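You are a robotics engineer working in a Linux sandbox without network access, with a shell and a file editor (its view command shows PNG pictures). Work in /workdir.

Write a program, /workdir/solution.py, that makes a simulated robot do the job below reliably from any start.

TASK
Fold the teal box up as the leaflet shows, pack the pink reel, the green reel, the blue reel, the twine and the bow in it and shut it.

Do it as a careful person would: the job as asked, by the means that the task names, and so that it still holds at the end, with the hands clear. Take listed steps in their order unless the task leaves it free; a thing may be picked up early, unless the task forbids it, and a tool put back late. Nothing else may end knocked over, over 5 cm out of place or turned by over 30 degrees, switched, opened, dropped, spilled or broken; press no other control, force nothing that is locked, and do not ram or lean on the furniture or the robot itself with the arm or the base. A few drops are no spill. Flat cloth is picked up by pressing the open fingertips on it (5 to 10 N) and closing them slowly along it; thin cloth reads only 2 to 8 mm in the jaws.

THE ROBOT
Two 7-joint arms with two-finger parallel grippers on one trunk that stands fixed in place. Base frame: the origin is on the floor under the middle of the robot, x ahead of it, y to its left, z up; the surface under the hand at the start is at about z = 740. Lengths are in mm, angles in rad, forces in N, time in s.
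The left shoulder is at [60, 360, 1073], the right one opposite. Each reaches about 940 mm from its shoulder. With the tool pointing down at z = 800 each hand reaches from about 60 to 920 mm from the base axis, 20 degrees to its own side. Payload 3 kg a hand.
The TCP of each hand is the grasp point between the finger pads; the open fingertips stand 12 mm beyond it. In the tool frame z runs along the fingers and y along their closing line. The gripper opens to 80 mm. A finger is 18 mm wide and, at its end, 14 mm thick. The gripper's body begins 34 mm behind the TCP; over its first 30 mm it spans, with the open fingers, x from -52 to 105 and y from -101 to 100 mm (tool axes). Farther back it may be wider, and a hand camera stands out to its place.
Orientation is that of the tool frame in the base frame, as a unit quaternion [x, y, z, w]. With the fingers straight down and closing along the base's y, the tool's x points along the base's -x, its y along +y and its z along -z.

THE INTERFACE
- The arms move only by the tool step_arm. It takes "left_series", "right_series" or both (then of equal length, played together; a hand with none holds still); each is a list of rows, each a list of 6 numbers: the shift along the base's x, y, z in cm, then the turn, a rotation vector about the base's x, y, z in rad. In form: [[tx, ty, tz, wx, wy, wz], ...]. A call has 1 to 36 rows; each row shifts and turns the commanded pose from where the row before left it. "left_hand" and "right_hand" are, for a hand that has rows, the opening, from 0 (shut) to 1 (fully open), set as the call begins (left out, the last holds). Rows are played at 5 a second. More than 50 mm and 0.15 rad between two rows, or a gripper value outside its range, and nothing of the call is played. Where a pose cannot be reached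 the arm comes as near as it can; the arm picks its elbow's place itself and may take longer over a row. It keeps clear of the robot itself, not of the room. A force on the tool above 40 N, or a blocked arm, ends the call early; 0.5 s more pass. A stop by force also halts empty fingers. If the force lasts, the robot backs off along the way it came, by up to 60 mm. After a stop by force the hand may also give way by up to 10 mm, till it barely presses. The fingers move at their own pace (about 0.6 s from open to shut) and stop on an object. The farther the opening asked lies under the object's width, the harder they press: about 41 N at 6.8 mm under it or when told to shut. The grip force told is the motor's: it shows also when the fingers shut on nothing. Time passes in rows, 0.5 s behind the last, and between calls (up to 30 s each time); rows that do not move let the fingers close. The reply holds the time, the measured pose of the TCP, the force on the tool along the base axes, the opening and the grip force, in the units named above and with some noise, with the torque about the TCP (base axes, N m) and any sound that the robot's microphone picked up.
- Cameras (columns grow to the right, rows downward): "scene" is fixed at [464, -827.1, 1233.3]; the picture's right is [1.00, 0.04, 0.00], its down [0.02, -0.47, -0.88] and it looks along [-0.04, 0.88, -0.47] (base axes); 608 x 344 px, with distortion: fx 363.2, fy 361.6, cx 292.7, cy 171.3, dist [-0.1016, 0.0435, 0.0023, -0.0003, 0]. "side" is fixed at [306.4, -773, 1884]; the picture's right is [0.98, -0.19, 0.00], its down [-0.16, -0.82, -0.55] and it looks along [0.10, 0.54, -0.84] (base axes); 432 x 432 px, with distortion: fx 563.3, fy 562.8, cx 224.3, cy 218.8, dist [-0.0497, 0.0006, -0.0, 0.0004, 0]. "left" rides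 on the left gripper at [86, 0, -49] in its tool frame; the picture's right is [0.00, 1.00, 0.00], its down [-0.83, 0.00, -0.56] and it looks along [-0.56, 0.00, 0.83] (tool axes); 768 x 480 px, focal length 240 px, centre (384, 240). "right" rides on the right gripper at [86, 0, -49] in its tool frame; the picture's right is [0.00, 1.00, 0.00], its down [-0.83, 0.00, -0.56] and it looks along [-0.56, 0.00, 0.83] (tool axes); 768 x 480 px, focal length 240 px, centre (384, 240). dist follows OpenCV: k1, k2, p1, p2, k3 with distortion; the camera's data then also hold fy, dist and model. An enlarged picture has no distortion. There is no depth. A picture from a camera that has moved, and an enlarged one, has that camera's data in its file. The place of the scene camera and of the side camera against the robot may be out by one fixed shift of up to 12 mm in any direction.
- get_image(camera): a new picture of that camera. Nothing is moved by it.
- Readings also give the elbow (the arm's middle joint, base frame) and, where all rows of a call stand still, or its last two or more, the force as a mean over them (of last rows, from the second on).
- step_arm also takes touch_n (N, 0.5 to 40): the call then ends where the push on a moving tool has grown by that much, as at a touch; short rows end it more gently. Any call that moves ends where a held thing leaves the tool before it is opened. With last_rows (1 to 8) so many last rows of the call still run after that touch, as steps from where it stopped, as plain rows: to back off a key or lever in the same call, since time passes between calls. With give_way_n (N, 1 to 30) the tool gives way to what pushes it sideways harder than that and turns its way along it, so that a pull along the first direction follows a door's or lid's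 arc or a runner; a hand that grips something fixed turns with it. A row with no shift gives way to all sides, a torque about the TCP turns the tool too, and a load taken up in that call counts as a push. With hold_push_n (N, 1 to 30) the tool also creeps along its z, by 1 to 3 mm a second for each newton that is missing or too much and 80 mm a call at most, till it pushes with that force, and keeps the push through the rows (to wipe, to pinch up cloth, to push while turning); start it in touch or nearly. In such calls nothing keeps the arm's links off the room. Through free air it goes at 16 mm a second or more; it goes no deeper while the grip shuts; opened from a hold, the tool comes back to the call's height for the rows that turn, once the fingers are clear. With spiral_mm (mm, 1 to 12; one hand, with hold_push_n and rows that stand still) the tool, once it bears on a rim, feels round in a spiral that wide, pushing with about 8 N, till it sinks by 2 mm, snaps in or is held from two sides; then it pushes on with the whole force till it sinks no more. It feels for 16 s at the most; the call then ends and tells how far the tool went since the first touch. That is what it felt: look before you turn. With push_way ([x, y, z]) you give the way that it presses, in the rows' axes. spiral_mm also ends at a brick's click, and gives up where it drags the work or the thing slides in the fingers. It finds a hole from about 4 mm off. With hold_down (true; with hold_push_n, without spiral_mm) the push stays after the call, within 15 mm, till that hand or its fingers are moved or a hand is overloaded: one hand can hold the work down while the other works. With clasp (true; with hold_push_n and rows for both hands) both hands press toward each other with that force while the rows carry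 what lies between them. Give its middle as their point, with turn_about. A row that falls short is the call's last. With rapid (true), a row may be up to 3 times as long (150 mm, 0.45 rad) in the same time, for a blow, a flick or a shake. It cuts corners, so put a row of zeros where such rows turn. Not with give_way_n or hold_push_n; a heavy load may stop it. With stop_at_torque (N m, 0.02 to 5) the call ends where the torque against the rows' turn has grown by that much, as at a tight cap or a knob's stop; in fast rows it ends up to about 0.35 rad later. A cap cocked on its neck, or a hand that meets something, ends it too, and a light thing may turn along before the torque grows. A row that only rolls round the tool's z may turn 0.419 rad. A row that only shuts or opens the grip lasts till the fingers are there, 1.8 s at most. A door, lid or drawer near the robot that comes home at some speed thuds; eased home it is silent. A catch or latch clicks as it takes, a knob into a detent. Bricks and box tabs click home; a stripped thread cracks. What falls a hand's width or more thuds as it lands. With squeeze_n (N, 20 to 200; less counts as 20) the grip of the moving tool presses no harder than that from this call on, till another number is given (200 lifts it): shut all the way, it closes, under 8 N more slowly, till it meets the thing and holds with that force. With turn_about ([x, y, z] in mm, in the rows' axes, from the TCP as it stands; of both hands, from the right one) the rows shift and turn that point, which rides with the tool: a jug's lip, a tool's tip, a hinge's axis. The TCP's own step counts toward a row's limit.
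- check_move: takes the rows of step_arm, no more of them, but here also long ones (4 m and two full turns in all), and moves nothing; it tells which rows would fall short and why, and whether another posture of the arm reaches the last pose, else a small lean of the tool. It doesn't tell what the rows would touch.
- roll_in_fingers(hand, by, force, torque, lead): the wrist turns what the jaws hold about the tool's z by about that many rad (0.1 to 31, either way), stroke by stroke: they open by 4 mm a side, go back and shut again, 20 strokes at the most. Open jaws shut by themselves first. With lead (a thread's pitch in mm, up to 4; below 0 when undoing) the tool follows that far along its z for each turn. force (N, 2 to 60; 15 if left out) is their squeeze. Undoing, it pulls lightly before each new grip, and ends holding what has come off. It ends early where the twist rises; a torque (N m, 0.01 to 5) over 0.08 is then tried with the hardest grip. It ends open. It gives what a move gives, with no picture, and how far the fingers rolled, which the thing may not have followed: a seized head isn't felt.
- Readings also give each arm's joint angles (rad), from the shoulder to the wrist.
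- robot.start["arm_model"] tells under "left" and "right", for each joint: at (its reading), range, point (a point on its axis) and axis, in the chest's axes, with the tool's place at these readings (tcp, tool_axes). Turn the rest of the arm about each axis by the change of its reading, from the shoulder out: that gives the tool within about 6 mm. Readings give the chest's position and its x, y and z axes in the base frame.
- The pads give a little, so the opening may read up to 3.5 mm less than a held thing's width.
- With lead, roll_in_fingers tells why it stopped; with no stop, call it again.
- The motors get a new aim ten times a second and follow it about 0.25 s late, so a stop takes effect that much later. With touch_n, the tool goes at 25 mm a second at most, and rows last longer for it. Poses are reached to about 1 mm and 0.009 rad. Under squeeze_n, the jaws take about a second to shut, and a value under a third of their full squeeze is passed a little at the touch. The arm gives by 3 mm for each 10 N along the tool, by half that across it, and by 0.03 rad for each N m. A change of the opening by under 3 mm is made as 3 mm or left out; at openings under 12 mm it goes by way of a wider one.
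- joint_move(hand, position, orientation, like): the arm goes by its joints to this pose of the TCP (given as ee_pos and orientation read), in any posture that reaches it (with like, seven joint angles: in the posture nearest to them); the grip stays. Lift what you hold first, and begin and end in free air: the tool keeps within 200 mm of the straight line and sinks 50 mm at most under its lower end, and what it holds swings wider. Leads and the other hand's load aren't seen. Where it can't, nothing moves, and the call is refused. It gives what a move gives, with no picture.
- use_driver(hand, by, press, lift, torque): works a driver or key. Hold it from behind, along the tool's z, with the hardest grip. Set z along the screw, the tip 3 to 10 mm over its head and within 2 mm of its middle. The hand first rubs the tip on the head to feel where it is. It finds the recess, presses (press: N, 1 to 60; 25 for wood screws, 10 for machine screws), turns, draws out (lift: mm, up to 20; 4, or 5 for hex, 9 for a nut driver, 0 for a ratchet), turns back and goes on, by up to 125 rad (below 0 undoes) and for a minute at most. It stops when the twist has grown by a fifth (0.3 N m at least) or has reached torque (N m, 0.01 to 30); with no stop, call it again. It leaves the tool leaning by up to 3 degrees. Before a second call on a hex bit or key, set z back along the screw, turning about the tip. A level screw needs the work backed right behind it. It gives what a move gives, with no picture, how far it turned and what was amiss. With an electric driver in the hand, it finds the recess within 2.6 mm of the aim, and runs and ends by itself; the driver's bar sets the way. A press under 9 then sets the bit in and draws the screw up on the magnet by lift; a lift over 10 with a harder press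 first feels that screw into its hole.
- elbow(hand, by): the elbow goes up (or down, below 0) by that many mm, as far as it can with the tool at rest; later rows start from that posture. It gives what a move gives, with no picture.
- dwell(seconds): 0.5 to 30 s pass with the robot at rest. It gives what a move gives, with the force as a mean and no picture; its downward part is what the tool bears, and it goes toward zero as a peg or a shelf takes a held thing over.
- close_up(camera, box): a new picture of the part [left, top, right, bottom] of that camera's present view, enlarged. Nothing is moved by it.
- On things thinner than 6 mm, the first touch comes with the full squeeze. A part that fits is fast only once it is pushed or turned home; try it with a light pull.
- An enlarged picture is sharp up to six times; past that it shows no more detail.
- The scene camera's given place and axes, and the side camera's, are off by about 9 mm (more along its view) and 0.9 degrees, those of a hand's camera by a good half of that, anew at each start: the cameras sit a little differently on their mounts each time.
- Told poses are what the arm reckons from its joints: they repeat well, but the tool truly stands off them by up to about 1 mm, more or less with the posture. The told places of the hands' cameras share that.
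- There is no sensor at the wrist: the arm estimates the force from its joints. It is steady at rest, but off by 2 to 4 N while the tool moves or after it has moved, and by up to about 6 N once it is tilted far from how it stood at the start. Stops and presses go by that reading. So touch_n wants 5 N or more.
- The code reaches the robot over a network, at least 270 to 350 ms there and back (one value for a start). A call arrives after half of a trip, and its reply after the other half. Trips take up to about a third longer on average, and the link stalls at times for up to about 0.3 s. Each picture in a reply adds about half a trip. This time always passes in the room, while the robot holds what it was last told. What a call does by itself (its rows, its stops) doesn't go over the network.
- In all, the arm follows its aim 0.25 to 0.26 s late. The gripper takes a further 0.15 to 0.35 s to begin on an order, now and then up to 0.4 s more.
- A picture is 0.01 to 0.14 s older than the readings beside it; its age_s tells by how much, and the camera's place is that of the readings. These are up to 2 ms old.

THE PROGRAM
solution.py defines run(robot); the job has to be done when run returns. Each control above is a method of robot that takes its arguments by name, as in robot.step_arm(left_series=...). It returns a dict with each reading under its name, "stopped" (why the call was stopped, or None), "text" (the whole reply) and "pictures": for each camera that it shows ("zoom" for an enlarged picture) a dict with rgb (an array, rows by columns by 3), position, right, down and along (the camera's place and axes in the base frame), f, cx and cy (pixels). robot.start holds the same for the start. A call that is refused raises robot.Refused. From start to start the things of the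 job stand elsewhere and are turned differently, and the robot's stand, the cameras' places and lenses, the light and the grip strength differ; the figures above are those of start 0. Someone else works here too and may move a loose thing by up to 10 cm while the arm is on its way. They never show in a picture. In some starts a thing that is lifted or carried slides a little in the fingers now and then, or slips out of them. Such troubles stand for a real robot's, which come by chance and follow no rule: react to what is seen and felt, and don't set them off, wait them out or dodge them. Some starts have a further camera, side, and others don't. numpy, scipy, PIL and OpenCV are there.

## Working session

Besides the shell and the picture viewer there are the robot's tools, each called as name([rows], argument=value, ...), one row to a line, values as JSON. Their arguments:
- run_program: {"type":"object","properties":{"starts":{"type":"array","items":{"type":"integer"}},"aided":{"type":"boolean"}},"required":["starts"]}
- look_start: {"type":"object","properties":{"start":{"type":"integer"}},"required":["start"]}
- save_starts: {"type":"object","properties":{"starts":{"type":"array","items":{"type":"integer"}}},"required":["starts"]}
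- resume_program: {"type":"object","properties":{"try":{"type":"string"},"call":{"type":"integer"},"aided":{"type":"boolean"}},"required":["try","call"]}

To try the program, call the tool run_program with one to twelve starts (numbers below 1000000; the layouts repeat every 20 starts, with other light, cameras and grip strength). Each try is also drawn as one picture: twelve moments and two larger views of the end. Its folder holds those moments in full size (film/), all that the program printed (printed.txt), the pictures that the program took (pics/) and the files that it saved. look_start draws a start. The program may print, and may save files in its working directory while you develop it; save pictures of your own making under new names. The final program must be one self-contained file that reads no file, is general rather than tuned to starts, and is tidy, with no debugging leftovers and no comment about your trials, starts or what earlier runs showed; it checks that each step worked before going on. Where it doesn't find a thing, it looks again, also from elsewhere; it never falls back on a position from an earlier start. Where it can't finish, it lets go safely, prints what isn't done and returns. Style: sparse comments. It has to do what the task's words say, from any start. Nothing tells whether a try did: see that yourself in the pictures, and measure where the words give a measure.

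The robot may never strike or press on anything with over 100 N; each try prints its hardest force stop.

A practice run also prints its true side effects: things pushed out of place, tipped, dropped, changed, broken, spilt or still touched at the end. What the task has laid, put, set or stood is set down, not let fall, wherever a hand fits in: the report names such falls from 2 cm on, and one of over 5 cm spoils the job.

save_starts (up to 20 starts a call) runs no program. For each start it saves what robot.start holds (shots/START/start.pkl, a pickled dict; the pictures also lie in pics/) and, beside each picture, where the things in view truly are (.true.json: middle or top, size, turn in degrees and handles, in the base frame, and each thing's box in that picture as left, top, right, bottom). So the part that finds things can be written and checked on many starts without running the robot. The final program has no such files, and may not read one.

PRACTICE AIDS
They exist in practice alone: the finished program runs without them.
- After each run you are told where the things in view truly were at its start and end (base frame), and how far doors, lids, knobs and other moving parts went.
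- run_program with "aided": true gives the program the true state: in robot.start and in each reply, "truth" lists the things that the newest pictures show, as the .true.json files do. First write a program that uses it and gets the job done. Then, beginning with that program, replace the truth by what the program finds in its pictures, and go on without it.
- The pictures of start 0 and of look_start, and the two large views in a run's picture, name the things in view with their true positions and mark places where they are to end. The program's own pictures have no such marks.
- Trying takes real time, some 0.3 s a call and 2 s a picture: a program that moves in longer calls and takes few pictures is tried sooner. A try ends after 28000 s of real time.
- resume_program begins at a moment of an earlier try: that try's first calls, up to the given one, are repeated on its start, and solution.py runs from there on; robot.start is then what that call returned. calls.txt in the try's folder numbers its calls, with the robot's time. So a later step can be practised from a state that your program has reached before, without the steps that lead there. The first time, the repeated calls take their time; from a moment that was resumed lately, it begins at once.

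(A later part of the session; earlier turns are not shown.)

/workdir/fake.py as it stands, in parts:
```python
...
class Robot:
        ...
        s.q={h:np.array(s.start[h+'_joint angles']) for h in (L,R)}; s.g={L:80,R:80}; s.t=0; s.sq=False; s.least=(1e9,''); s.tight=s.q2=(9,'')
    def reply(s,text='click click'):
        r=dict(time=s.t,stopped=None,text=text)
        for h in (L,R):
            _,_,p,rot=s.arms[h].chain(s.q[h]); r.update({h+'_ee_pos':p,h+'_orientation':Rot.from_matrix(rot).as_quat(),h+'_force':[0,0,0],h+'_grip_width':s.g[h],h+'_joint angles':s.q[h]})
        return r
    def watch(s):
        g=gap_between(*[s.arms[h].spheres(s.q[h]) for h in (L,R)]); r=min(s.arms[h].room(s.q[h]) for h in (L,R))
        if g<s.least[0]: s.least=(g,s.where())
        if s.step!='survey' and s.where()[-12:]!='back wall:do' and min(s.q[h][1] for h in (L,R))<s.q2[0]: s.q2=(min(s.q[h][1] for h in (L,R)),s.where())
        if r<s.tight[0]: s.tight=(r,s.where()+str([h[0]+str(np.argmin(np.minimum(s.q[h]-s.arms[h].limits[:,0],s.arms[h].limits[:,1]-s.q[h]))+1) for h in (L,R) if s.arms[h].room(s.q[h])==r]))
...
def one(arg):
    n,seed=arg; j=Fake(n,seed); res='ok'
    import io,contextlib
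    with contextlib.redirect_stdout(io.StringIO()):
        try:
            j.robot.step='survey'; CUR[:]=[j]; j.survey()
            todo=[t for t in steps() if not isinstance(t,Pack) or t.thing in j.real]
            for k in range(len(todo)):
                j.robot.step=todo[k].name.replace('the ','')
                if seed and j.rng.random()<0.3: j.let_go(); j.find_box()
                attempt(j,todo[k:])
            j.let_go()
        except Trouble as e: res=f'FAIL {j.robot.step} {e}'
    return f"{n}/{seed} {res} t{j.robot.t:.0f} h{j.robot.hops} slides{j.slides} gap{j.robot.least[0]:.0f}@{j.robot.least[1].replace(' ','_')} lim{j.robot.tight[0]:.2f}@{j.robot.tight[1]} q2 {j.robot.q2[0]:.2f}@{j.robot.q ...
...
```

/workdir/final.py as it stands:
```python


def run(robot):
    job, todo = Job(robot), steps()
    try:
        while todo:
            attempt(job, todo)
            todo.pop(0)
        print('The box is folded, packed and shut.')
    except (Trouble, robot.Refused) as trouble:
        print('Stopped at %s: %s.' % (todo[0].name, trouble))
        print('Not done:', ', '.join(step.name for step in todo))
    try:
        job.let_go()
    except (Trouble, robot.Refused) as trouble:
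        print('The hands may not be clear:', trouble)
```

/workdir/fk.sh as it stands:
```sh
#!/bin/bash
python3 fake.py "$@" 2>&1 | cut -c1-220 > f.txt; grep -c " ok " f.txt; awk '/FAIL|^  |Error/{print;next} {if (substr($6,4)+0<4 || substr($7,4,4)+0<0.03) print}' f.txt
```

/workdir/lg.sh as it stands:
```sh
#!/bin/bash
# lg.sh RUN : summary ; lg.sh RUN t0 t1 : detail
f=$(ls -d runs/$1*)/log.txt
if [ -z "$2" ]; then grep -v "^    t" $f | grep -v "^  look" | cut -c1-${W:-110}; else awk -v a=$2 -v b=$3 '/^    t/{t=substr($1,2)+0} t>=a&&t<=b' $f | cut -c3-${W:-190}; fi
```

```bash
cd /workdir && sed -i "s/text='click click'/text='heard: click click'/g; s/j.robot.step='survey'; CUR\[:\]=\[j\]; j.survey()/CUR[:]=[j]/; s/s.step!='survey'/s.step!='finding box'/; s/if seed and j.rng.random()/if seed and k and j.rng.random()/" fake.py && ./fk.sh 0; head -3 f.txt; nproc
```

```text
17
57/0 ok t1415 h207 slides7 gap9@front_wall:do/roll lim0.00@near wing:slide/look_over['r1'] q2 0.21@far side:slide
60/0 ok t1163 h141 slides2 gap10@front_wall:do/roll lim0.14@packing pink reel:do/approach['l4'] q2 0.27@back wall:do/release
63/0 ok t1139 h134 slides2 gap11@front_wall:do/roll lim0.19@near wing:do/fold_up['r4'] q2 0.23@back wall:do/release
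44/0 ok t1142 h142 slides2 gap11@front_wall:do/roll lim0.14@near back ear:do/come_down['r4'] q2 0.19@back wall:do/release
2
```

run_program(starts=[80,81,82,85,88,93,97,99], aided=true)

```text
start 80: the program ran to its end; ended at 1349 s after 618 calls; force stops 2, the hardest at 53 N; side effects: none; picture: runs/071_start80/film.png
truly, at the start (base frame, mm): teal box middle [425.0, -58.0, 741.0], turned -162.0 degrees; pink reel middle [356.0, 350.0, 757.0], turned -168.0 degrees; teal box inside top [425.0, -59.0, 743.0], turned -162.0 degrees; green reel middle [443.0, 326.0, 757.0], turned -168.0 degrees; blue reel middle [373.0, 268.0, 757.0], turned -168.0 degrees; twine middle [460.0, 243.0, 757.0], turned -168.0 degrees; bow middle [391.0, 186.0, 757.0], turned -168.0 degrees; box leaflet middle [735.0, 32.0, 873.0], turned -72.0 degrees; teal box left side middle [529.0, -23.0, 741.0], turned to 0.0 degrees (shut 90.0, open 0.0); teal box left front ear middle [495.0, 79.0, 741.0], turned to -0.0 degrees (shut 90.0, open 0.0); teal box left back ear middle [562.0, -123.0, 741.0], turned to 0.0 degrees (shut 90.0, open 0.0); teal box front wall middle [392.0, 42.0, 741.0], turned to -0.0 degrees (shut 90.0, open 0.0); teal box back wall middle [458.0, -158.0, 741.0], turned to -0.0 degrees (shut 90.0, open 0.0); teal box wall top middle [383.0, 68.0, 741.0], turned to -0.0 degrees (shut 90.0, open 0.0); teal box left lid wing middle [585.0, -224.0, 741.0], turned to 0.0 degrees (shut 90.0, open 0.0); teal box inner wall middle [375.0, 93.0, 741.0], turned to 0.0 degrees (shut 90.0, open 0.0)
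truly, at the end (base frame, mm): teal box middle [524.0, -109.0, 741.0], turned -171.0 degrees; pink reel middle [356.0, 350.0, 757.0], turned -168.0 degrees; teal box inside top [524.0, -111.0, 743.0], turned -171.0 degrees; green reel middle [443.0, 326.0, 757.0], turned -168.0 degrees; blue reel middle [373.0, 268.0, 757.0], turned -168.0 degrees; twine middle [460.0, 243.0, 757.0], turned -168.0 degrees; bow middle [391.0, 186.0, 757.0], turned -168.0 degrees; teal box lid flap middle [562.0, -367.0, 856.0], turned to 49.9 degrees (shut 90.0, open 0.0); gift wrap work board middle [412.0, 276.0, 744.0], turned -168.0 degrees; teal box lid middle [552.0, -298.0, 799.0], turned to 7.4 degrees (shut 90.0, open 0.0); teal box right lid wing middle [471.0, -304.0, 816.0], turned to 94.3 degrees (shut 90.0, open 0.0); teal box left lid wing middle [631.0, -280.0, 816.0], turned to 95.0 degrees (shut 90.0, open 0.0); teal box back wall middle [539.0, -212.0, 751.0], turned to 23.1 degrees (shut 90.0, open 0.0); yellow t-shirt middle [502.0, 609.0, 770.0], its own corners (two of the hem, then the upper outer ends) [[471.0, 596.0, 751.0], [496.0, 592.0, 741.0], [561.0, 524.0, 741.0], [478.0, 709.0, 742.0]], the middle of its top edge [547.0, 626.0, 742.0], 22% lying open; teal box left back ear middle [595.0, -177.0, 765.0], turned to 92.6 degrees (shut 90.0, open 0.0); teal box right back ear middle [475.0, -194.0, 765.0], turned to 93.4 degrees (shut 90.0, open 0.0)
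truly, parts that move: teal box left side turns from 90 (shut) to 0 (open) degrees: 0 at the start, 0 to 158.2 on the way, 88.8 at the end; teal box left front ear turns from 90 (shut) to 0 (open) degrees: -0 at the start, -66.2 to 171.2 on the way, 89.6 at the end; teal box left back ear turns from 90 (shut) to 0 (open) degrees: 0 at the start, -66.2 to 170.6 on the way, 92.6 at the end; teal box front wall turns from 90 (shut) to 0 (open) degrees: -0 at the start, -0 to 90.7 on the way, 89.4 at the end; teal box back wall turns from 90 (shut) to 0 (open) degrees: -0 at the start, -1.4 to 23.1 on the way, 23.1 at the end; teal box wall top turns from 90 (shut) to 0 (open) degrees: -0 at the start, -0 to 97.7 on the way, 81.9 at the end; teal box left lid wing turns from 90 (shut) to 0 (open) degrees: 0 at the start, 0 to 172 on the way, 95 at the end; teal box inner wall turns from 90 (shut) to 0 (open) degrees: 0 at the start, 0 to 108.4 on the way, 97.1 at the end
Looking again: a hand met more force than it should
Looking again: an arm did not get where it was sent
Looking again: an arm did not get where it was sent
Looking again: an arm did not get where it was sent
Looking again: an arm did not get where it was sent
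TROUBLE an arm did not get where it was sent t1349 ['    origin = self.pick_up(job, hand, spot, rot)', '    job.travel({hand: [(spot + 48 * UP, rot, 10)]})', '  File "solution.py", line 186, in travel']

start 81: the program ran to its end; ended at 1483 s after 682 calls; force stops 0; side effects: none; picture: runs/071_start81/film.png
truly, at the start (base frame, mm): teal box middle [550.0, -258.0, 741.0], turned -174.0 degrees; pink reel middle [739.0, -33.0, 757.0], turned -8.0 degrees; teal box inside top [550.0, -260.0, 743.0], turned -174.0 degrees; green reel middle [666.0, 19.0, 757.0], turned -8.0 degrees; blue reel middle [751.0, 50.0, 757.0], turned -8.0 degrees; twine middle [677.0, 102.0, 757.0], turned -8.0 degrees; bow middle [762.0, 133.0, 757.0], turned -8.0 degrees; yellow t-shirt middle [651.0, 409.0, 770.0], its own corners (two of the hem, then the upper outer ends) [[621.0, 397.0, 751.0], [646.0, 392.0, 741.0], [711.0, 324.0, 741.0], [628.0, 510.0, 742.0]], the middle of its top edge [697.0, 427.0, 742.0], 22% lying open; teal box right side middle [440.0, -269.0, 741.0], turned to 0.0 degrees (shut 90.0, open 0.0); teal box front wall middle [539.0, -153.0, 741.0], turned to -0.0 degrees (shut 90.0, open 0.0); teal box right front ear middle [429.0, -163.0, 741.0], turned to -0.0 degrees (shut 90.0, open 0.0); teal box wall top middle [536.0, -127.0, 741.0], turned to -0.0 degrees (shut 90.0, open 0.0); teal box back wall middle [561.0, -363.0, 741.0], turned to -0.0 degrees (shut 90.0, open 0.0); teal box right back ear middle [451.0, -374.0, 741.0], turned to 0.0 degrees (shut 90.0, open 0.0); teal box inner wall middle [533.0, -100.0, 741.0], turned to 0.0 degrees (shut 90.0, open 0.0); gift wrap work board middle [711.0, 55.0, 744.0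], turned -8.0 degrees
truly, at the end (base frame, mm): teal box middle [512.0, -95.0, 741.0], turned -169.0 degrees; pink reel middle [512.0, -99.0, 752.0], turned -38.0 degrees; teal box inside top [513.0, -97.0, 743.0], turned -169.0 degrees; green reel middle [478.0, -133.0, 752.0], turned -8.0 degrees; blue reel middle [556.0, -118.0, 752.0], turned 7.0 degrees; twine middle [469.0, -76.0, 752.0], turned -7.0 degrees; bow middle [542.0, -63.0, 752.0], turned -8.0 degrees; teal box wall top middle [497.0, -18.0, 789.0], turned to 83.3 degrees (shut 90.0, open 0.0); teal box front wall middle [497.0, -15.0, 765.0], turned to 89.4 degrees (shut 90.0, open 0.0); teal box inner wall middle [498.0, -22.0, 766.0], turned to 95.8 degrees (shut 90.0, open 0.0); teal box lid flap middle [499.0, -26.0, 764.0], turned to 85.1 degrees (shut 90.0, open 0.0); teal box right front ear middle [441.0, -29.0, 765.0], turned to 89.6 degrees (shut 90.0, open 0.0); teal box left front ear middle [554.0, -7.0, 765.0], turned to 89.6 degrees (shut 90.0, open 0.0); teal box lid middle [514.0, -102.0, 786.0], turned to 94.5 degrees (shut 90.0, open 0.0); teal box back wall middle [528.0, -176.0, 765.0], turned to 87.4 degrees (shut 90.0, open 0.0); teal box right lid wing middle [433.0, -115.0, 768.0], turned to 92.2 degrees (shut 90.0, open 0.0)
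truly, parts that move: teal box right side turns from 90 (shut) to 0 (open) degrees: 0 at the start, 0 to 158 on the way, 89.6 at the end; teal box front wall turns from 90 (shut) to 0 (open) degrees: -0 at the start, -0 to 90.7 on the way, 89.4 at the end; teal box right front ear turns from 90 (shut) to 0 (open) degrees: -0 at the start, -66.3 to 171.9 on the way, 89.6 at the end; teal box wall top turns from 90 (shut) to 0 (open) degrees: -0 at the start, -0 to 98 on the way, 83.3 at the end; teal box back wall turns from 90 (shut) to 0 (open) degrees: -0 at the start, -1.5 to 90.6 on the way, 87.4 at the end; teal box right back ear turns from 90 (shut) to 0 (open) degrees: 0 at the start, -66.3 to 172 on the way, 89.6 at the end; teal box inner wall turns from 90 (shut) to 0 (open) degrees: 0 at the start, 0 to 104.5 on the way, 95.8 at the end; teal box left back ear turns from 90 (shut) to 0 (open) degrees: 0 at the start, -51.1 to 169.1 on the way, 89.6 at the end
DONE t1483

start 82: the program ran to its end; ended at 1315 s after 583 calls; force stops 0; side effects: none; picture: runs/071_start82/film.png
truly, at the start (base frame, mm): teal box middle [528.0, -179.0, 741.0], turned 178.0 degrees; pink reel middle [709.0, 117.0, 757.0], turned 62.0 degrees; teal box inside top [528.0, -181.0, 743.0], turned 178.0 degrees; green reel middle [635.0, 66.0, 757.0], turned 62.0 degrees; blue reel middle [635.0, 157.0, 757.0], turned 62.0 degrees; twine middle [561.0, 106.0, 757.0], turned 62.0 degrees; bow middle [561.0, 196.0, 757.0], turned 62.0 degrees; gift wrap work board middle [617.0, 121.0, 744.0], turned 62.0 degrees; teal box right side middle [418.0, -175.0, 741.0], turned to 0.0 degrees (shut 90.0, open 0.0); teal box back wall middle [524.0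, -284.0, 741.0], turned to -0.0 degrees (shut 90.0, open 0.0); teal box right back ear middle [415.0, -279.0, 741.0], turned to 0.0 degrees (shut 90.0, open 0.0); teal box front wall middle [532.0, -74.0, 741.0], turned to -0.0 degrees (shut 90.0, open 0.0); yellow t-shirt middle [601.0, 409.0, 770.0], its own corners (two of the hem, then the upper outer ends) [[571.0, 397.0, 751.0], [596.0, 392.0, 741.0], [661.0, 324.0, 741.0], [578.0, 510.0, 742.0]], the middle of its top edge [647.0, 427.0, 742.0], 22% lying open; teal box left side middle [638.0, -183.0, 741.0], turned to 0.0 degrees (shut 90.0, open 0.0); teal box right front ear middle [423.0, -68.0, 741.0], turned to -0.0 degrees (shut 90.0, open 0.0); teal box wall top middle [533.0, -47.0, 741.0], turned to -0.0 degrees (shut 90.0, open 0.0)
truly, at the end (base frame, mm): teal box middle [549.0, -102.0, 741.0], turned -179.0 degrees; pink reel middle [548.0, -106.0, 752.0], turned 47.0 degrees; teal box inside top [549.0, -103.0, 743.0], turned -179.0 degrees; green reel middle [510.0, -135.0, 752.0], turned 77.0 degrees; blue reel middle [590.0, -133.0, 752.0], turned 47.0 degrees; twine middle [511.0, -77.0, 752.0], turned 62.0 degrees; bow middle [584.0, -76.0, 752.0], turned 62.0 degrees; teal box wall top middle [547.0, -23.0, 789.0], turned to 83.3 degrees (shut 90.0, open 0.0); teal box front wall middle [547.0, -20.0, 765.0], turned to 89.4 degrees (shut 90.0, open 0.0); teal box inner wall middle [548.0, -27.0, 766.0], turned to 95.8 degrees (shut 90.0, open 0.0); teal box lid flap middle [548.0, -31.0, 765.0], turned to 85.5 degrees (shut 90.0, open 0.0); teal box left front ear middle [605.0, -22.0, 765.0], turned to 89.6 degrees (shut 90.0, open 0.0); teal box right front ear middle [490.0, -25.0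, 765.0], turned to 89.6 degrees (shut 90.0, open 0.0); teal box lid middle [550.0, -109.0, 786.0], turned to 94.1 degrees (shut 90.0, open 0.0); teal box back wall middle [551.0, -184.0, 765.0], turned to 87.4 degrees (shut 90.0, open 0.0); teal box left lid wing middle [630.0, -104.0, 768.0], turned to 93.5 degrees (shut 90.0, open 0.0)
truly, parts that move: teal box right side turns from 90 (shut) to 0 (open) degrees: 0 at the start, 0 to 158.7 on the way, 88.9 at the end; teal box back wall turns from 90 (shut) to 0 (open) degrees: -0 at the start, -1.7 to 90.6 on the way, 87.4 at the end; teal box right back ear turns from 90 (shut) to 0 (open) degrees: 0 at the start, -69.6 to 170.1 on the way, 89.6 at the end; teal box front wall turns from 90 (shut) to 0 (open) degrees: -0 at the start, -0 to 90.7 on the way, 89.4 at the end; teal box left side turns from 90 (shut) to 0 (open) degrees: 0 at the start, 0 to 153.8 on the way, 88.9 at the end; teal box right front ear turns from 90 (shut) to 0 (open) degrees: -0 at the start, -69.7 to 169.5 on the way, 89.6 at the end; teal box wall top turns from 90 (shut) to 0 (open) degrees: -0 at the start, -0 to 98 on the way, 83.3 at the end; teal box inner wall turns from 90 (shut) to 0 (open) degrees: 0 at the start, 0 to 106.2 on the way, 95.8 at the end
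DONE t1315

start 85: the program ran to its end; ended at 1097 s after 511 calls; force stops 5, the hardest at 98 N; side effects: none; picture: runs/071_start85/film.png
truly, at the start (base frame, mm): teal box middle [437.0, 6.0, 741.0], turned 177.0 degrees; pink reel middle [480.0, 345.0, 757.0], turned -138.0 degrees; teal box inside top [437.0, 4.0, 743.0], turned 177.0 degrees; green reel middle [568.0, 368.0, 757.0], turned -138.0 degrees; blue reel middle [536.0, 283.0, 757.0], turned -138.0 degrees; twine middle [624.0, 306.0, 757.0], turned -138.0 degrees; bow middle [593.0, 221.0, 757.0], turned -138.0 degrees; box leaflet middle [716.0, -120.0, 873.0], turned -96.0 degrees; teal box left side middle [547.0, 0.0, 741.0], turned to 0.0 degrees (shut 90.0, open 0.0); teal box left front ear middle [552.0, 107.0, 741.0], turned to -0.0 degrees (shut 90.0, open 0.0); gift wrap work board middle [566.0, 310.0, 744.0], turned -138.0 degrees; teal box left back ear middle [541.0, -104.0, 741.0], turned to 0.0 degrees (shut 90.0, open 0.0); yellow t-shirt middle [501.0, 609.0, 770.0], its own corners (two of the hem, then the upper outer ends) [[471.0, 597.0, 751.0], [496.0, 592.0, 741.0], [561.0, 524.0, 741.0], [477.0, 710.0, 742.0]], the middle of its top edge [547.0, 627.0, 742.0], 22% lying open; teal box front wall middle [442.0, 111.0, 741.0], turned to -0.0 degrees (shut 90.0, open 0.0); teal box left lid wing middle [526.0, -207.0, 741.0], turned to 0.0 degrees (shut 90.0, open 0.0); teal box back wall middle [431.0, -99.0, 741.0], turned to -0.0 degrees (shut 90.0, open 0.0)
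truly, at the end (base frame, mm): teal box middle [391.0, -65.0, 742.0], turned 176.0 degrees; pink reel middle [480.0, 345.0, 757.0], turned -138.0 degrees; teal box inside top [391.0, -67.0, 743.0], turned 176.0 degrees; green reel middle [568.0, 368.0, 757.0], turned -138.0 degrees; blue reel middle [536.0, 283.0, 757.0], turned -138.0 degrees; twine middle [624.0, 306.0, 757.0], turned -138.0 degrees; bow middle [593.0, 221.0, 757.0], turned -138.0 degrees; teal box inner wall middle [397.0, 29.0, 800.0], turned to 27.8 degrees (shut 90.0, open 0.0); teal box wall top middle [398.0, 46.0, 781.0], turned to 57.1 degrees (shut 90.0, open 0.0); teal box left front ear middle [454.0, 8.0, 767.0], turned to 93.1 degrees (shut 90.0, open 0.0); teal box front wall middle [397.0, 32.0, 760.0], turned to 49.5 degrees (shut 90.0, open 0.0); teal box right back ear middle [282.0, -158.0, 764.0], turned to -36.0 degrees (shut 90.0, open 0.0); teal box right front ear middle [338.0, 16.0, 766.0], turned to 91.9 degrees (shut 90.0, open 0.0); teal box left side middle [479.0, -70.0, 765.0], turned to 86.7 degrees (shut 90.0, open 0.0); teal box back wall middle [384.0, -170.0, 742.0], turned to -0.0 degrees (shut 90.0, open 0.0); teal box right side middle [304.0, -59.0, 765.0], turned to 87.4 degrees (shut 90.0, open 0.0)
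truly, parts that move: teal box left side turns from 90 (shut) to 0 (open) degrees: 0 at the start, 0 to 159.4 on the way, 86.7 at the end; teal box left front ear turns from 90 (shut) to 0 (open) degrees: -0 at the start, -71.6 to 170.9 on the way, 93.1 at the end; teal box left back ear turns from 90 (shut) to 0 (open) degrees: 0 at the start, -71.5 to 0 on the way, -35.6 at the end; teal box front wall turns from 90 (shut) to 0 (open) degrees: -0 at the start, -0 to 90.7 on the way, 49.5 at the end; teal box left lid wing turns from 90 (shut) to 0 (open) degrees: 0 at the start, 0 to 0.1 on the way, 0.1 at the end; teal box back wall turns from 90 (shut) to 0 (open) degrees: -0 at the start, -0.1 to -0 on the way, -0 at the end; teal box inner wall turns from 90 (shut) to 0 (open) degrees: 0 at the start, -1.2 to 56.6 on the way, 27.8 at the end; teal box wall top turns from 90 (shut) to 0 (open) degrees: -0 at the start, -0 to 97.7 on the way, 57.1 at the end
Looking again: a hand met more force than it should
Looking again: a hand met more force than it should
Looking again: a hand met more force than it should
Looking again: a hand met more force than it should
TROUBLE a hand met more force than it should t1097 ['  File "solution.py", line 1597, in move', '  File "solution.py", line 163, in move', '  File "solution.py", line 142, in stop']

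start 88: the program ran to its end; ended at 853 s after 405 calls; force stops 5, the hardest at 62 N; side effects: none; picture: runs/071_start88/film.png
truly, at the start (base frame, mm): teal box middle [421.0, -28.0, 741.0], turned -175.0 degrees; pink reel middle [501.0, 297.0, 757.0], turned 95.0 degrees; teal box inside top [421.0, -29.0, 743.0], turned -175.0 degrees; green reel middle [466.0, 214.0, 757.0], turned 95.0 degrees; blue reel middle [417.0, 290.0, 757.0], turned 95.0 degrees; twine middle [383.0, 206.0, 757.0], turned 95.0 degrees; bow middle [334.0, 282.0, 757.0], turned 95.0 degrees; teal box left side middle [530.0, -19.0, 741.0], turned to 0.0 degrees (shut 90.0, open 0.0); teal box left front ear middle [521.0, 88.0, 741.0], turned to -0.0 degrees (shut 90.0, open 0.0); box leaflet middle [777.0, -113.0, 873.0], turned -92.0 degrees; teal box left back ear middle [539.0, -123.0, 741.0], turned to 0.0 degrees (shut 90.0, open 0.0); teal box front wall middle [412.0, 77.0, 741.0], turned to -0.0 degrees (shut 90.0, open 0.0); yellow t-shirt middle [502.0, 609.0, 770.0], its own corners (two of the hem, then the upper outer ends) [[471.0, 596.0, 751.0], [496.0, 592.0, 741.0], [561.0, 524.0, 741.0], [478.0, 709.0, 742.0]], the middle of its top edge [547.0, 626.0, 742.0], 22% lying open; teal box wall top middle [410.0, 104.0, 741.0], turned to -0.0 degrees (shut 90.0, open 0.0); teal box inner wall middle [407.0, 130.0, 741.0], turned to 0.0 degrees (shut 90.0, open 0.0); teal box back wall middle [429.0, -133.0, 741.0], turned to -0.0 degrees (shut 90.0, open 0.0)
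truly, at the end (base frame, mm): teal box middle [418.0, -63.0, 742.0], turned 179.0 degrees; pink reel middle [503.0, 297.0, 757.0], turned 95.0 degrees; teal box inside top [418.0, -65.0, 743.0], turned 179.0 degrees; green reel middle [467.0, 215.0, 757.0], turned 95.0 degrees; blue reel middle [419.0, 290.0, 757.0], turned 95.0 degrees; twine middle [384.0, 206.0, 757.0], turned 95.0 degrees; bow middle [335.0, 282.0, 757.0], turned 95.0 degrees; teal box inner wall middle [419.0, 89.0, 772.0], turned to 0.1 degrees (shut 90.0, open 0.0); teal box right back ear middle [314.0, -162.0, 764.0], turned to -36.2 degrees (shut 90.0, open 0.0); teal box back wall middle [417.0, -168.0, 741.0], turned to -0.0 degrees (shut 90.0, open 0.0); teal box right side middle [331.0, -62.0, 765.0], turned to 87.5 degrees (shut 90.0, open 0.0); teal box wall top middle [419.0, 66.0, 759.0], turned to 9.4 degrees (shut 90.0, open 0.0); gift wrap work board middle [423.0, 250.0, 744.0], turned 95.0 degrees; teal box left back ear middle [520.0, -164.0, 764.0], turned to -34.2 degrees (shut 90.0, open 0.0); teal box front wall middle [419.0, 41.0, 749.0], turned to 19.6 degrees (shut 90.0, open 0.0); teal box lid middle [416.0, -268.0, 741.0], turned to 0.0 degrees (shut 90.0, open 0.0)
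truly, parts that move: teal box left side turns from 90 (shut) to 0 (open) degrees: 0 at the start, 0 to 155.7 on the way, 86.5 at the end; teal box left front ear turns from 90 (shut) to 0 (open) degrees: -0 at the start, -58 to 171 on the way, 93.4 at the end; teal box left back ear turns from 90 (shut) to 0 (open) degrees: 0 at the start, -57.9 to 0 on the way, -34.2 at the end; teal box front wall turns from 90 (shut) to 0 (open) degrees: -0 at the start, -0 to 47.1 on the way, 19.6 at the end; teal box wall top turns from 90 (shut) to 0 (open) degrees: -0 at the start, -0 to 27.2 on the way, 9.4 at the end; teal box inner wall turns from 90 (shut) to 0 (open) degrees: 0 at the start, 0 to 14 on the way, 0.1 at the end; teal box back wall turns from 90 (shut) to 0 (open) degrees: -0 at the start, -0 to -0 on the way, -0 at the end; teal box lid turns from 90 (shut) to 0 (open) degrees: 0 at the start, 0 to 0 on the way, 0 at the end
Looking again: a hand met more force than it should
Looking again: a hand met more force than it should
Looking again: a hand met more force than it should
Looking again: a hand met more force than it should
TROUBLE a hand met more force than it should t853 ['  File "solution.py", line 1597, in move', '  File "solution.py", line 163, in move', '  File "solution.py", line 142, in stop']

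start 93: the program ran to its end; ended at 1962 s after 853 calls; force stops 0; side effects: none; picture: runs/071_start93/film.png
truly, at the start (base frame, mm): teal box middle [546.0, -307.0, 741.0], turned -163.0 degrees; pink reel middle [670.0, -1.0, 757.0], turned 2.0 degrees; teal box inside top [546.0, -308.0, 743.0], turned -163.0 degrees; green reel middle [589.0, 38.0, 757.0], turned 2.0 degrees; blue reel middle [667.0, 83.0, 757.0], turned 2.0 degrees; twine middle [585.0, 122.0, 757.0], turned 2.0 degrees; bow middle [664.0, 167.0, 757.0], turned 2.0 degrees; teal box right side middle [440.0, -338.0, 741.0], turned to 0.0 degrees (shut 90.0, open 0.0); teal box front wall middle [516.0, -206.0, 741.0], turned to -0.0 degrees (shut 90.0, open 0.0); teal box right front ear middle [410.0, -235.0, 741.0], turned to -0.0 degrees (shut 90.0, open 0.0); teal box wall top middle [508.0, -180.0, 741.0], turned to -0.0 degrees (shut 90.0, open 0.0); teal box inner wall middle [500.0, -155.0, 741.0], turned to 0.0 degrees (shut 90.0, open 0.0); teal box back wall middle [576.0, -408.0, 741.0], turned to -0.0 degrees (shut 90.0, open 0.0); teal box right back ear middle [471.0, -439.0, 741.0], turned to 0.0 degrees (shut 90.0, open 0.0); teal box left side middle [651.0, -275.0, 741.0], turned to 0.0 degrees (shut 90.0, open 0.0); teal box left front ear middle [620.0, -172.0, 741.0], turned to -0.0 degrees (shut 90.0, open 0.0)
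truly, at the end (base frame, mm): teal box middle [536.0, -151.0, 741.0], turned -179.0 degrees; pink reel middle [536.0, -153.0, 752.0], turned 2.0 degrees; teal box inside top [536.0, -152.0, 743.0], turned -179.0 degrees; green reel middle [496.0, -183.0, 752.0], turned 2.0 degrees; blue reel middle [575.0, -181.0, 752.0], turned 2.0 degrees; twine middle [496.0, -124.0, 752.0], turned 2.0 degrees; bow middle [573.0, -126.0, 752.0], turned 2.0 degrees; teal box wall top middle [535.0, -72.0, 789.0], turned to 84.9 degrees (shut 90.0, open 0.0); teal box front wall middle [535.0, -69.0, 765.0], turned to 89.5 degrees (shut 90.0, open 0.0); teal box inner wall middle [535.0, -76.0, 766.0], turned to 95.6 degrees (shut 90.0, open 0.0); teal box lid flap middle [535.0, -80.0, 764.0], turned to 83.6 degrees (shut 90.0, open 0.0); teal box left front ear middle [593.0, -72.0, 765.0], turned to 89.6 degrees (shut 90.0, open 0.0); teal box right front ear middle [478.0, -73.0, 765.0], turned to 89.6 degrees (shut 90.0, open 0.0); teal box lid middle [536.0, -158.0, 786.0], turned to 94.5 degrees (shut 90.0, open 0.0); teal box right lid wing middle [456.0, -156.0, 768.0], turned to 94.1 degrees (shut 90.0, open 0.0); teal box left lid wing middle [617.0, -154.0, 768.0], turned to 93.7 degrees (shut 90.0, open 0.0)
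truly, parts that move: teal box right side turns from 90 (shut) to 0 (open) degrees: 0 at the start, 0 to 158.4 on the way, 88.8 at the end; teal box front wall turns from 90 (shut) to 0 (open) degrees: -0 at the start, -0 to 90.7 on the way, 89.5 at the end; teal box right front ear turns from 90 (shut) to 0 (open) degrees: -0 at the start, -67.5 to 171.1 on the way, 89.6 at the end; teal box wall top turns from 90 (shut) to 0 (open) degrees: -0 at the start, -0 to 98.1 on the way, 84.9 at the end; teal box inner wall turns from 90 (shut) to 0 (open) degrees: 0 at the start, 0 to 107.6 on the way, 95.6 at the end; teal box back wall turns from 90 (shut) to 0 (open) degrees: -0 at the start, -1.3 to 90.6 on the way, 87.4 at the end; teal box right back ear turns from 90 (shut) to 0 (open) degrees: 0 at the start, -67.5 to 171.2 on the way, 89.4 at the end; teal box left side turns from 90 (shut) to 0 (open) degrees: 0 at the start, 0 to 155.5 on the way, 88.8 at the end
TROUBLE it did not stay t1962 ['                 ~~~~^^^^^^^^^^^', "    g.save(n0+k); log('STEP',n0+k,todo[k].name,'t%.0f'%g.last['time'],f1(g.box.pose)); attempt(g,todo[k:])", '  File "solution.py", line 1549, in attempt']

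start 97: the program ran to its end; ended at 1699 s after 782 calls; force stops 3, the hardest at 52 N; side effects: none; picture: runs/071_start97/film.png
truly, at the start (base frame, mm): teal box middle [420.0, -117.0, 741.0], turned 176.0 degrees; pink reel middle [501.0, 191.0, 757.0], turned -78.0 degrees; teal box inside top [419.0, -119.0, 743.0], turned 176.0 degrees; green reel middle [526.0, 278.0, 757.0], turned -78.0 degrees; blue reel middle [583.0, 208.0, 757.0], turned -78.0 degrees; twine middle [608.0, 295.0, 757.0], turned -78.0 degrees; bow middle [665.0, 225.0, 757.0], turned -78.0 degrees; teal box front wall middle [427.0, -12.0, 741.0], turned to -0.0 degrees (shut 90.0, open 0.0); teal box wall top middle [429.0, 15.0, 741.0], turned to -0.0 degrees (shut 90.0, open 0.0); teal box right side middle [310.0, -110.0, 741.0], turned to 0.0 degrees (shut 90.0, open 0.0); teal box inner wall middle [430.0, 41.0, 741.0], turned to 0.0 degrees (shut 90.0, open 0.0); teal box right front ear middle [317.0, -3.0, 741.0], turned to -0.0 degrees (shut 90.0, open 0.0); teal box left side middle [529.0, -125.0, 741.0], turned to 0.0 degrees (shut 90.0, open 0.0); teal box left front ear middle [537.0, -18.0, 741.0], turned to -0.0 degrees (shut 90.0, open 0.0); teal box back wall middle [412.0, -222.0, 741.0], turned to -0.0 degrees (shut 90.0, open 0.0); gift wrap work board middle [575.0, 247.0, 744.0], turned -78.0 degrees
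truly, at the end (base frame, mm): teal box middle [438.0, -115.0, 741.0], turned -179.0 degrees; pink reel middle [438.0, -117.0, 752.0], turned -63.0 degrees; teal box inside top [438.0, -116.0, 743.0], turned -179.0 degrees; green reel middle [399.0, -149.0, 752.0], turned -78.0 degrees; blue reel middle [478.0, -144.0, 752.0], turned -92.0 degrees; twine middle [400.0, -88.0, 752.0], turned -78.0 degrees; bow middle [475.0, -90.0, 752.0], turned -78.0 degrees; teal box wall top middle [437.0, -36.0, 789.0], turned to 84.2 degrees (shut 90.0, open 0.0); teal box front wall middle [437.0, -33.0, 765.0], turned to 89.4 degrees (shut 90.0, open 0.0); teal box inner wall middle [437.0, -40.0, 766.0], turned to 94.9 degrees (shut 90.0, open 0.0); teal box lid flap middle [437.0, -44.0, 765.0], turned to 85.3 degrees (shut 90.0, open 0.0); teal box left front ear middle [495.0, -35.0, 765.0], turned to 89.6 degrees (shut 90.0, open 0.0); teal box right front ear middle [380.0, -37.0, 765.0], turned to 89.6 degrees (shut 90.0, open 0.0); teal box lid middle [439.0, -122.0, 786.0], turned to 94.3 degrees (shut 90.0, open 0.0); teal box back wall middle [440.0, -197.0, 765.0], turned to 87.4 degrees (shut 90.0, open 0.0); teal box left lid wing middle [519.0, -118.0, 768.0], turned to 94.2 degrees (shut 90.0, open 0.0)
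truly, parts that move: teal box front wall turns from 90 (shut) to 0 (open) degrees: -0 at the start, -0 to 90.7 on the way, 89.4 at the end; teal box wall top turns from 90 (shut) to 0 (open) degrees: -0 at the start, -0 to 97.8 on the way, 84.2 at the end; teal box right side turns from 90 (shut) to 0 (open) degrees: 0 at the start, 0 to 158.9 on the way, 88.9 at the end; teal box inner wall turns from 90 (shut) to 0 (open) degrees: 0 at the start, -1.1 to 109.8 on the way, 94.9 at the end; teal box right front ear turns from 90 (shut) to 0 (open) degrees: -0 at the start, -70.6 to 169.2 on the way, 89.6 at the end; teal box left side turns from 90 (shut) to 0 (open) degrees: 0 at the start, 0 to 159.6 on the way, 88.9 at the end; teal box left front ear turns from 90 (shut) to 0 (open) degrees: -0 at the start, -72.7 to 170.8 on the way, 89.6 at the end; teal box back wall turns from 90 (shut) to 0 (open) degrees: -0 at the start, -1.7 to 90.6 on the way, 87.4 at the end
Looking again: a hand met more force than it should
Looking again: a hand met more force than it should
Looking again: a hand met more force than it should
DONE t1699

start 99: the program ran to its end; ended at 1904 s after 879 calls; force stops 1, the hardest at 40 N; side effects: none; picture: runs/071_start99/film.png
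truly, at the start (base frame, mm): teal box middle [437.0, -295.0, 741.0], turned 166.0 degrees; pink reel middle [330.0, 28.0, 757.0], turned -109.0 degrees; teal box inside top [436.0, -297.0, 743.0], turned 166.0 degrees; green reel middle [395.0, 90.0, 757.0], turned -109.0 degrees; blue reel middle [409.0, 1.0, 757.0], turned -109.0 degrees; twine middle [475.0, 64.0, 757.0], turned -109.0 degrees; bow middle [489.0, -26.0, 757.0], turned -109.0 degrees; teal box front wall middle [462.0, -193.0, 741.0], turned to -0.0 degrees (shut 90.0, open 0.0); teal box wall top middle [468.0, -167.0, 741.0], turned to -0.0 degrees (shut 90.0, open 0.0); teal box left side middle [544.0, -321.0, 741.0], turned to 0.0 degrees (shut 90.0, open 0.0); teal box left front ear middle [569.0, -217.0, 741.0], turned to -0.0 degrees (shut 90.0, open 0.0); teal box inner wall middle [474.0, -141.0, 741.0], turned to 0.0 degrees (shut 90.0, open 0.0); gift wrap work board middle [422.0, 39.0, 744.0], turned -109.0 degrees; teal box right front ear middle [355.0, -165.0, 741.0], turned to -0.0 degrees (shut 90.0, open 0.0); teal box right side middle [330.0, -269.0, 741.0], turned to 0.0 degrees (shut 90.0, open 0.0); teal box back wall middle [412.0, -398.0, 741.0], turned to -0.0 degrees (shut 90.0, open 0.0)
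truly, at the end (base frame, mm): teal box middle [517.0, -180.0, 741.0], turned 175.0 degrees; pink reel middle [517.0, -181.0, 752.0], turned -135.0 degrees; teal box inside top [516.0, -182.0, 743.0], turned 175.0 degrees; green reel middle [478.0, -207.0, 752.0], turned -105.0 degrees; blue reel middle [557.0, -214.0, 752.0], turned -119.0 degrees; twine middle [482.0, -150.0, 752.0], turned -120.0 degrees; bow middle [558.0, -155.0, 752.0], turned -119.0 degrees; teal box wall top middle [523.0, -102.0, 789.0], turned to 83.6 degrees (shut 90.0, open 0.0); teal box front wall middle [523.0, -99.0, 765.0], turned to 89.4 degrees (shut 90.0, open 0.0); teal box inner wall middle [523.0, -106.0, 766.0], turned to 95.5 degrees (shut 90.0, open 0.0); teal box lid flap middle [522.0, -110.0, 765.0], turned to 85.5 degrees (shut 90.0, open 0.0); teal box left front ear middle [580.0, -107.0, 765.0], turned to 89.6 degrees (shut 90.0, open 0.0); teal box right front ear middle [465.0, -98.0, 765.0], turned to 89.6 degrees (shut 90.0, open 0.0); teal box lid middle [516.0, -187.0, 786.0], turned to 94.2 degrees (shut 90.0, open 0.0); teal box left lid wing middle [597.0, -191.0, 768.0], turned to 94.2 degrees (shut 90.0, open 0.0); teal box right lid wing middle [436.0, -178.0, 768.0], turned to 94.6 degrees (shut 90.0, open 0.0)
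truly, parts that move: teal box front wall turns from 90 (shut) to 0 (open) degrees: -0 at the start, -0 to 90.7 on the way, 89.4 at the end; teal box wall top turns from 90 (shut) to 0 (open) degrees: -0 at the start, -0 to 98 on the way, 83.6 at the end; teal box left side turns from 90 (shut) to 0 (open) degrees: 0 at the start, 0 to 159.3 on the way, 88.9 at the end; teal box left front ear turns from 90 (shut) to 0 (open) degrees: -0 at the start, -71.5 to 171.7 on the way, 89.6 at the end; teal box inner wall turns from 90 (shut) to 0 (open) degrees: 0 at the start, -1.3 to 103 on the way, 95.5 at the end; teal box right front ear turns from 90 (shut) to 0 (open) degrees: -0 at the start, -63.1 to 169.9 on the way, 89.6 at the end; teal box right side turns from 90 (shut) to 0 (open) degrees: 0 at the start, 0 to 157 on the way, 88.9 at the end; teal box back wall turns from 90 (shut) to 0 (open) degrees: -0 at the start, -1.7 to 90.6 on the way, 87.4 at the end
Looking again: a hand met more force than it should
Looking again: the box is not where it was
DONE t1904
```

```bash
cd /workdir; for s in 80 85 88 93 97 99; do echo "== $s"; W=120 ./lg.sh 071_start$s | grep -v "^  find" ; done
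```

```text
== 80
STEP -1 finding the box t0 [0.0,0.0,0.0]
STEP 0 the near side t98 [425.4,-58.5,198.0]
 SLIDE [425.4,-58.5,198.0] [444.0,-280.0,180.0]
 SLID [465.0,-259.8,178.6]
STEP 1 the far side t226 [464.1,-259.4,178.3]
STEP 2 the near front ear t303 [462.2,-259.5,177.3]
STEP 3 the far front ear t357 [462.8,-258.3,177.6]
 SLIDE [462.8,-258.3,177.6] [476.0,-290.0,195.0]
 SLID [470.0,-286.6,191.6]
STEP 4 the front wall t459 [470.6,-286.1,191.7]
STEP 5 the far back ear t607 [472.0,-292.3,190.9]
STEP 6 the near back ear t660 [472.2,-292.3,191.0]
STEP 7 the flap t691 [472.5,-293.2,190.9]
 SLIDE [472.5,-293.2,190.9] [524.0,-110.0,185.0]
 SLID [524.4,-111.7,184.8]
STEP 8 the far wing t823 [527.6,-111.5,184.8]
STEP 9 the near wing t898 [526.0,-112.1,184.2]
! t935 a hand met more force than it should @do/fold_up/go
STEP 10 the back wall t1044 [523.8,-110.8,188.5]
STEP 11 packing the pink reel t1109 [524.2,-110.2,188.2]
! t1134 an arm did not get where it was sent @do/pick_up/travel
! t1187 an arm did not get where it was sent @do/pick_up/travel
! t1239 an arm did not get where it was sent @do/pick_up/travel
! t1291 an arm did not get where it was sent @do/pick_up/travel
! END an arm did not get where it was sent
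== 85
STEP -1 finding the box t0 [0.0,0.0,0.0]
STEP 0 the near side t97 [437.4,5.2,176.9]
STEP 1 the far side t174 [438.4,6.2,176.5]
 SLIDE [438.4,6.2,176.5] [404.0,-340.0,175.0]
 SLID [419.1,-311.3,171.5]
STEP 2 the near front ear t318 [419.3,-310.8,170.5]
STEP 3 the far front ear t371 [419.1,-308.7,170.7]
 SLIDE [419.1,-308.7,170.7] [380.0,-30.0,175.0]
 SLID [394.0,-48.9,178.5]
STEP 4 the front wall t476 [394.1,-47.1,178.5]
! t629 a hand met more force than it should @do/roll/go
! t746 a hand met more force than it should @do/roll/go
! t860 a hand met more force than it should @do/roll/go
! t976 a hand met more force than it should @do/roll/go
! END a hand met more force than it should
== 88
STEP -1 finding the box t0 [0.0,0.0,0.0]
STEP 0 the near side t101 [421.3,-29.1,184.7]
STEP 1 the far side t181 [420.2,-26.6,184.3]
STEP 2 the near front ear t259 [417.6,-28.9,183.5]
 SLIDE [417.6,-28.9,183.5] [420.0,-70.0,180.0]
 SLID [424.4,-64.4,179.0]
STEP 3 the far front ear t356 [421.1,-62.5,179.6]
STEP 4 the front wall t387 [421.4,-62.5,179.7]
! t491 a hand met more force than it should @do/roll/come_down
! t580 a hand met more force than it should @do/roll/come_down
! t670 a hand met more force than it should @do/roll/come_down
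! t758 a hand met more force than it should @do/roll/come_down
! END a hand met more force than it should
== 93
STEP -1 finding the box t0 [0.0,0.0,0.0]
STEP 0 the near side t97 [545.6,-307.1,196.5]
 SLIDE [545.6,-307.1,196.5] [492.0,-260.0,180.0]
 SLID [509.9,-264.2,184.7]
STEP 1 the far side t218 [509.7,-264.0,184.5]
 SLIDE [509.7,-264.0,184.5] [492.0,-260.0,180.0]
 SLID [499.2,-260.2,181.9]
STEP 2 the near front ear t352 [498.0,-262.1,181.5]
STEP 3 the far front ear t407 [498.5,-261.1,181.3]
STEP 4 the front wall t438 [499.0,-260.5,181.3]
STEP 5 the far back ear t587 [499.0,-263.1,180.8]
STEP 6 the near back ear t640 [497.5,-263.1,181.4]
 SLIDE [497.5,-263.1,181.4] [540.0,-260.0,180.0]
 SLID [538.9,-261.4,179.7]
STEP 7 the flap t756 [537.8,-260.8,179.6]
 SLIDE [537.8,-260.8,179.6] [468.0,-160.0,180.0]
 SLID [467.6,-161.0,180.2]
STEP 8 the far wing t888 [470.2,-160.8,180.2]
STEP 9 the near wing t962 [467.1,-160.4,179.6]
 SLIDE [467.1,-160.4,179.6] [540.0,-150.0,180.0]
 SLID [538.9,-151.1,179.9]
STEP 10 the back wall t1146 [539.4,-150.3,181.6]
STEP 11 packing the pink reel t1211 [536.2,-151.8,180.9]
STEP 12 packing the green reel t1270 [537.1,-152.0,181.1]
STEP 13 packing the blue reel t1327 [536.9,-152.0,181.0]
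STEP 14 packing the twine t1384 [537.0,-152.1,181.1]
STEP 15 packing the bow t1442 [537.1,-152.2,181.0]
STEP 16 shutting the lid t1502 [537.2,-152.4,181.0]
! END it did not stay
== 97
STEP -1 finding the box t0 [0.0,0.0,0.0]
STEP 0 the near side t103 [419.6,-116.3,176.2]
STEP 1 the far side t179 [419.3,-115.8,175.4]
 SLIDE [419.3,-115.8,175.4] [380.0,-370.0,160.0]
 SLID [396.1,-352.2,158.9]
STEP 2 the near front ear t320 [394.7,-354.1,157.8]
 SLIDE [394.7,-354.1,157.8] [388.0,-110.0,190.0]
! t347 a hand met more force than it should @make_room/slide/slide
 SLIDE [395.6,-282.6,167.5] [388.0,-110.0,190.0]
! t390 a hand met more force than it should @make_room/slide/slide
 SLIDE [396.0,-276.7,168.6] [388.0,-110.0,190.0]
! t428 a hand met more force than it should @make_room/slide/slide
 SLIDE [394.4,-246.3,173.4] [388.0,-110.0,190.0]
 SLID [388.2,-122.3,190.0]
STEP 3 the far front ear t534 [388.7,-121.3,190.0]
STEP 4 the front wall t563 [388.6,-121.5,190.1]
STEP 5 the far back ear t714 [387.5,-122.4,189.5]
 SLIDE [387.5,-122.4,189.5] [388.0,70.0,165.0]
 SLID [387.6,69.3,165.0]
STEP 6 the near back ear t818 [387.0,68.3,165.2]
STEP 7 the flap t849 [386.6,68.0,165.1]
STEP 8 the far wing t914 [389.0,69.2,164.8]
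 SLIDE [389.0,69.2,164.8] [380.0,60.0,170.0]
 SLID [379.7,58.9,170.1]
STEP 9 the near wing t1039 [378.5,57.3,169.4]
 SLIDE [378.5,57.3,169.4] [380.0,-250.0,205.0]
 SLID [380.4,-250.3,204.8]
STEP 10 the back wall t1192 [380.3,-252.5,206.0]
 SLIDE [380.3,-252.5,206.0] [436.0,-110.0,180.0]
 SLID [439.6,-110.8,180.2]
STEP 11 packing the pink reel t1316 [437.5,-114.6,180.3]
STEP 12 packing the green reel t1374 [438.4,-113.3,180.4]
STEP 13 packing the blue reel t1433 [438.2,-113.8,180.4]
STEP 14 packing the twine t1491 [438.6,-113.8,180.4]
STEP 15 packing the bow t1550 [438.4,-113.8,180.4]
STEP 16 shutting the lid t1607 [438.7,-113.8,180.5]
== 99
STEP -1 finding the box t0 [0.0,0.0,0.0]
STEP 0 the near side t105 [437.6,-294.6,166.4]
STEP 1 the far side t185 [435.5,-293.6,165.9]
 SLIDE [435.5,-293.6,165.9] [380.0,-260.0,180.0]
 SLID [403.8,-263.6,174.0]
 SLIDE [403.8,-263.6,174.0] [380.0,-260.0,180.0]
 SLID [390.4,-260.5,177.2]
STEP 2 the near front ear t354 [388.5,-260.8,176.0]
 SLIDE [388.5,-260.8,176.0] [436.0,-310.0,185.0]
! t377 a hand met more force than it should @make_room/slide/slide
  REFUSED it found no way there; nothing moved
STEP 3 the far front ear t456 [397.0,-269.7,178.3]
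STEP 4 the front wall t486 [396.9,-270.1,178.4]
 SLIDE [396.9,-270.1,178.4] [436.0,-310.0,180.0]
 SLID [425.9,-305.1,179.9]
STEP 5 the far back ear t718 [424.0,-312.8,179.7]
 SLIDE [424.0,-312.8,179.7] [388.0,-290.0,180.0]
 SLID [394.1,-290.1,179.8]
STEP 6 the near back ear t828 [391.5,-288.5,180.3]
 SLIDE [391.5,-288.5,180.3] [468.0,-380.0,185.0]
 SLID [470.3,-380.2,185.5]
STEP 7 the flap t950 [469.9,-379.1,185.3]
 SLIDE [469.9,-379.1,185.3] [380.0,-160.0,180.0]
 SLID [383.2,-161.7,179.9]
! t1032 the box is not where it was @do/hold/come_down
STEP 8 the far wing t1132 [382.8,-161.6,180.1]
STEP 9 the near wing t1206 [381.3,-161.2,179.5]
 SLIDE [381.3,-161.2,179.5] [492.0,-200.0,185.0]
 SLID [494.4,-199.8,185.4]
STEP 10 the back wall t1392 [495.6,-199.9,186.7]
STEP 11 packing the pink reel t1457 [492.0,-199.8,186.4]
STEP 12 packing the green reel t1517 [492.9,-200.2,186.6]
STEP 13 packing the blue reel t1576 [493.1,-200.5,186.7]
STEP 14 packing the twine t1634 [493.2,-200.5,186.6]
STEP 15 packing the bow t1693 [493.2,-200.7,186.7]
STEP 16 shutting the lid t1748 [493.1,-200.8,186.6]
 SLIDE [493.1,-200.8,186.6] [516.0,-180.0,175.0]
 SLID [516.0,-180.3,175.1]
```

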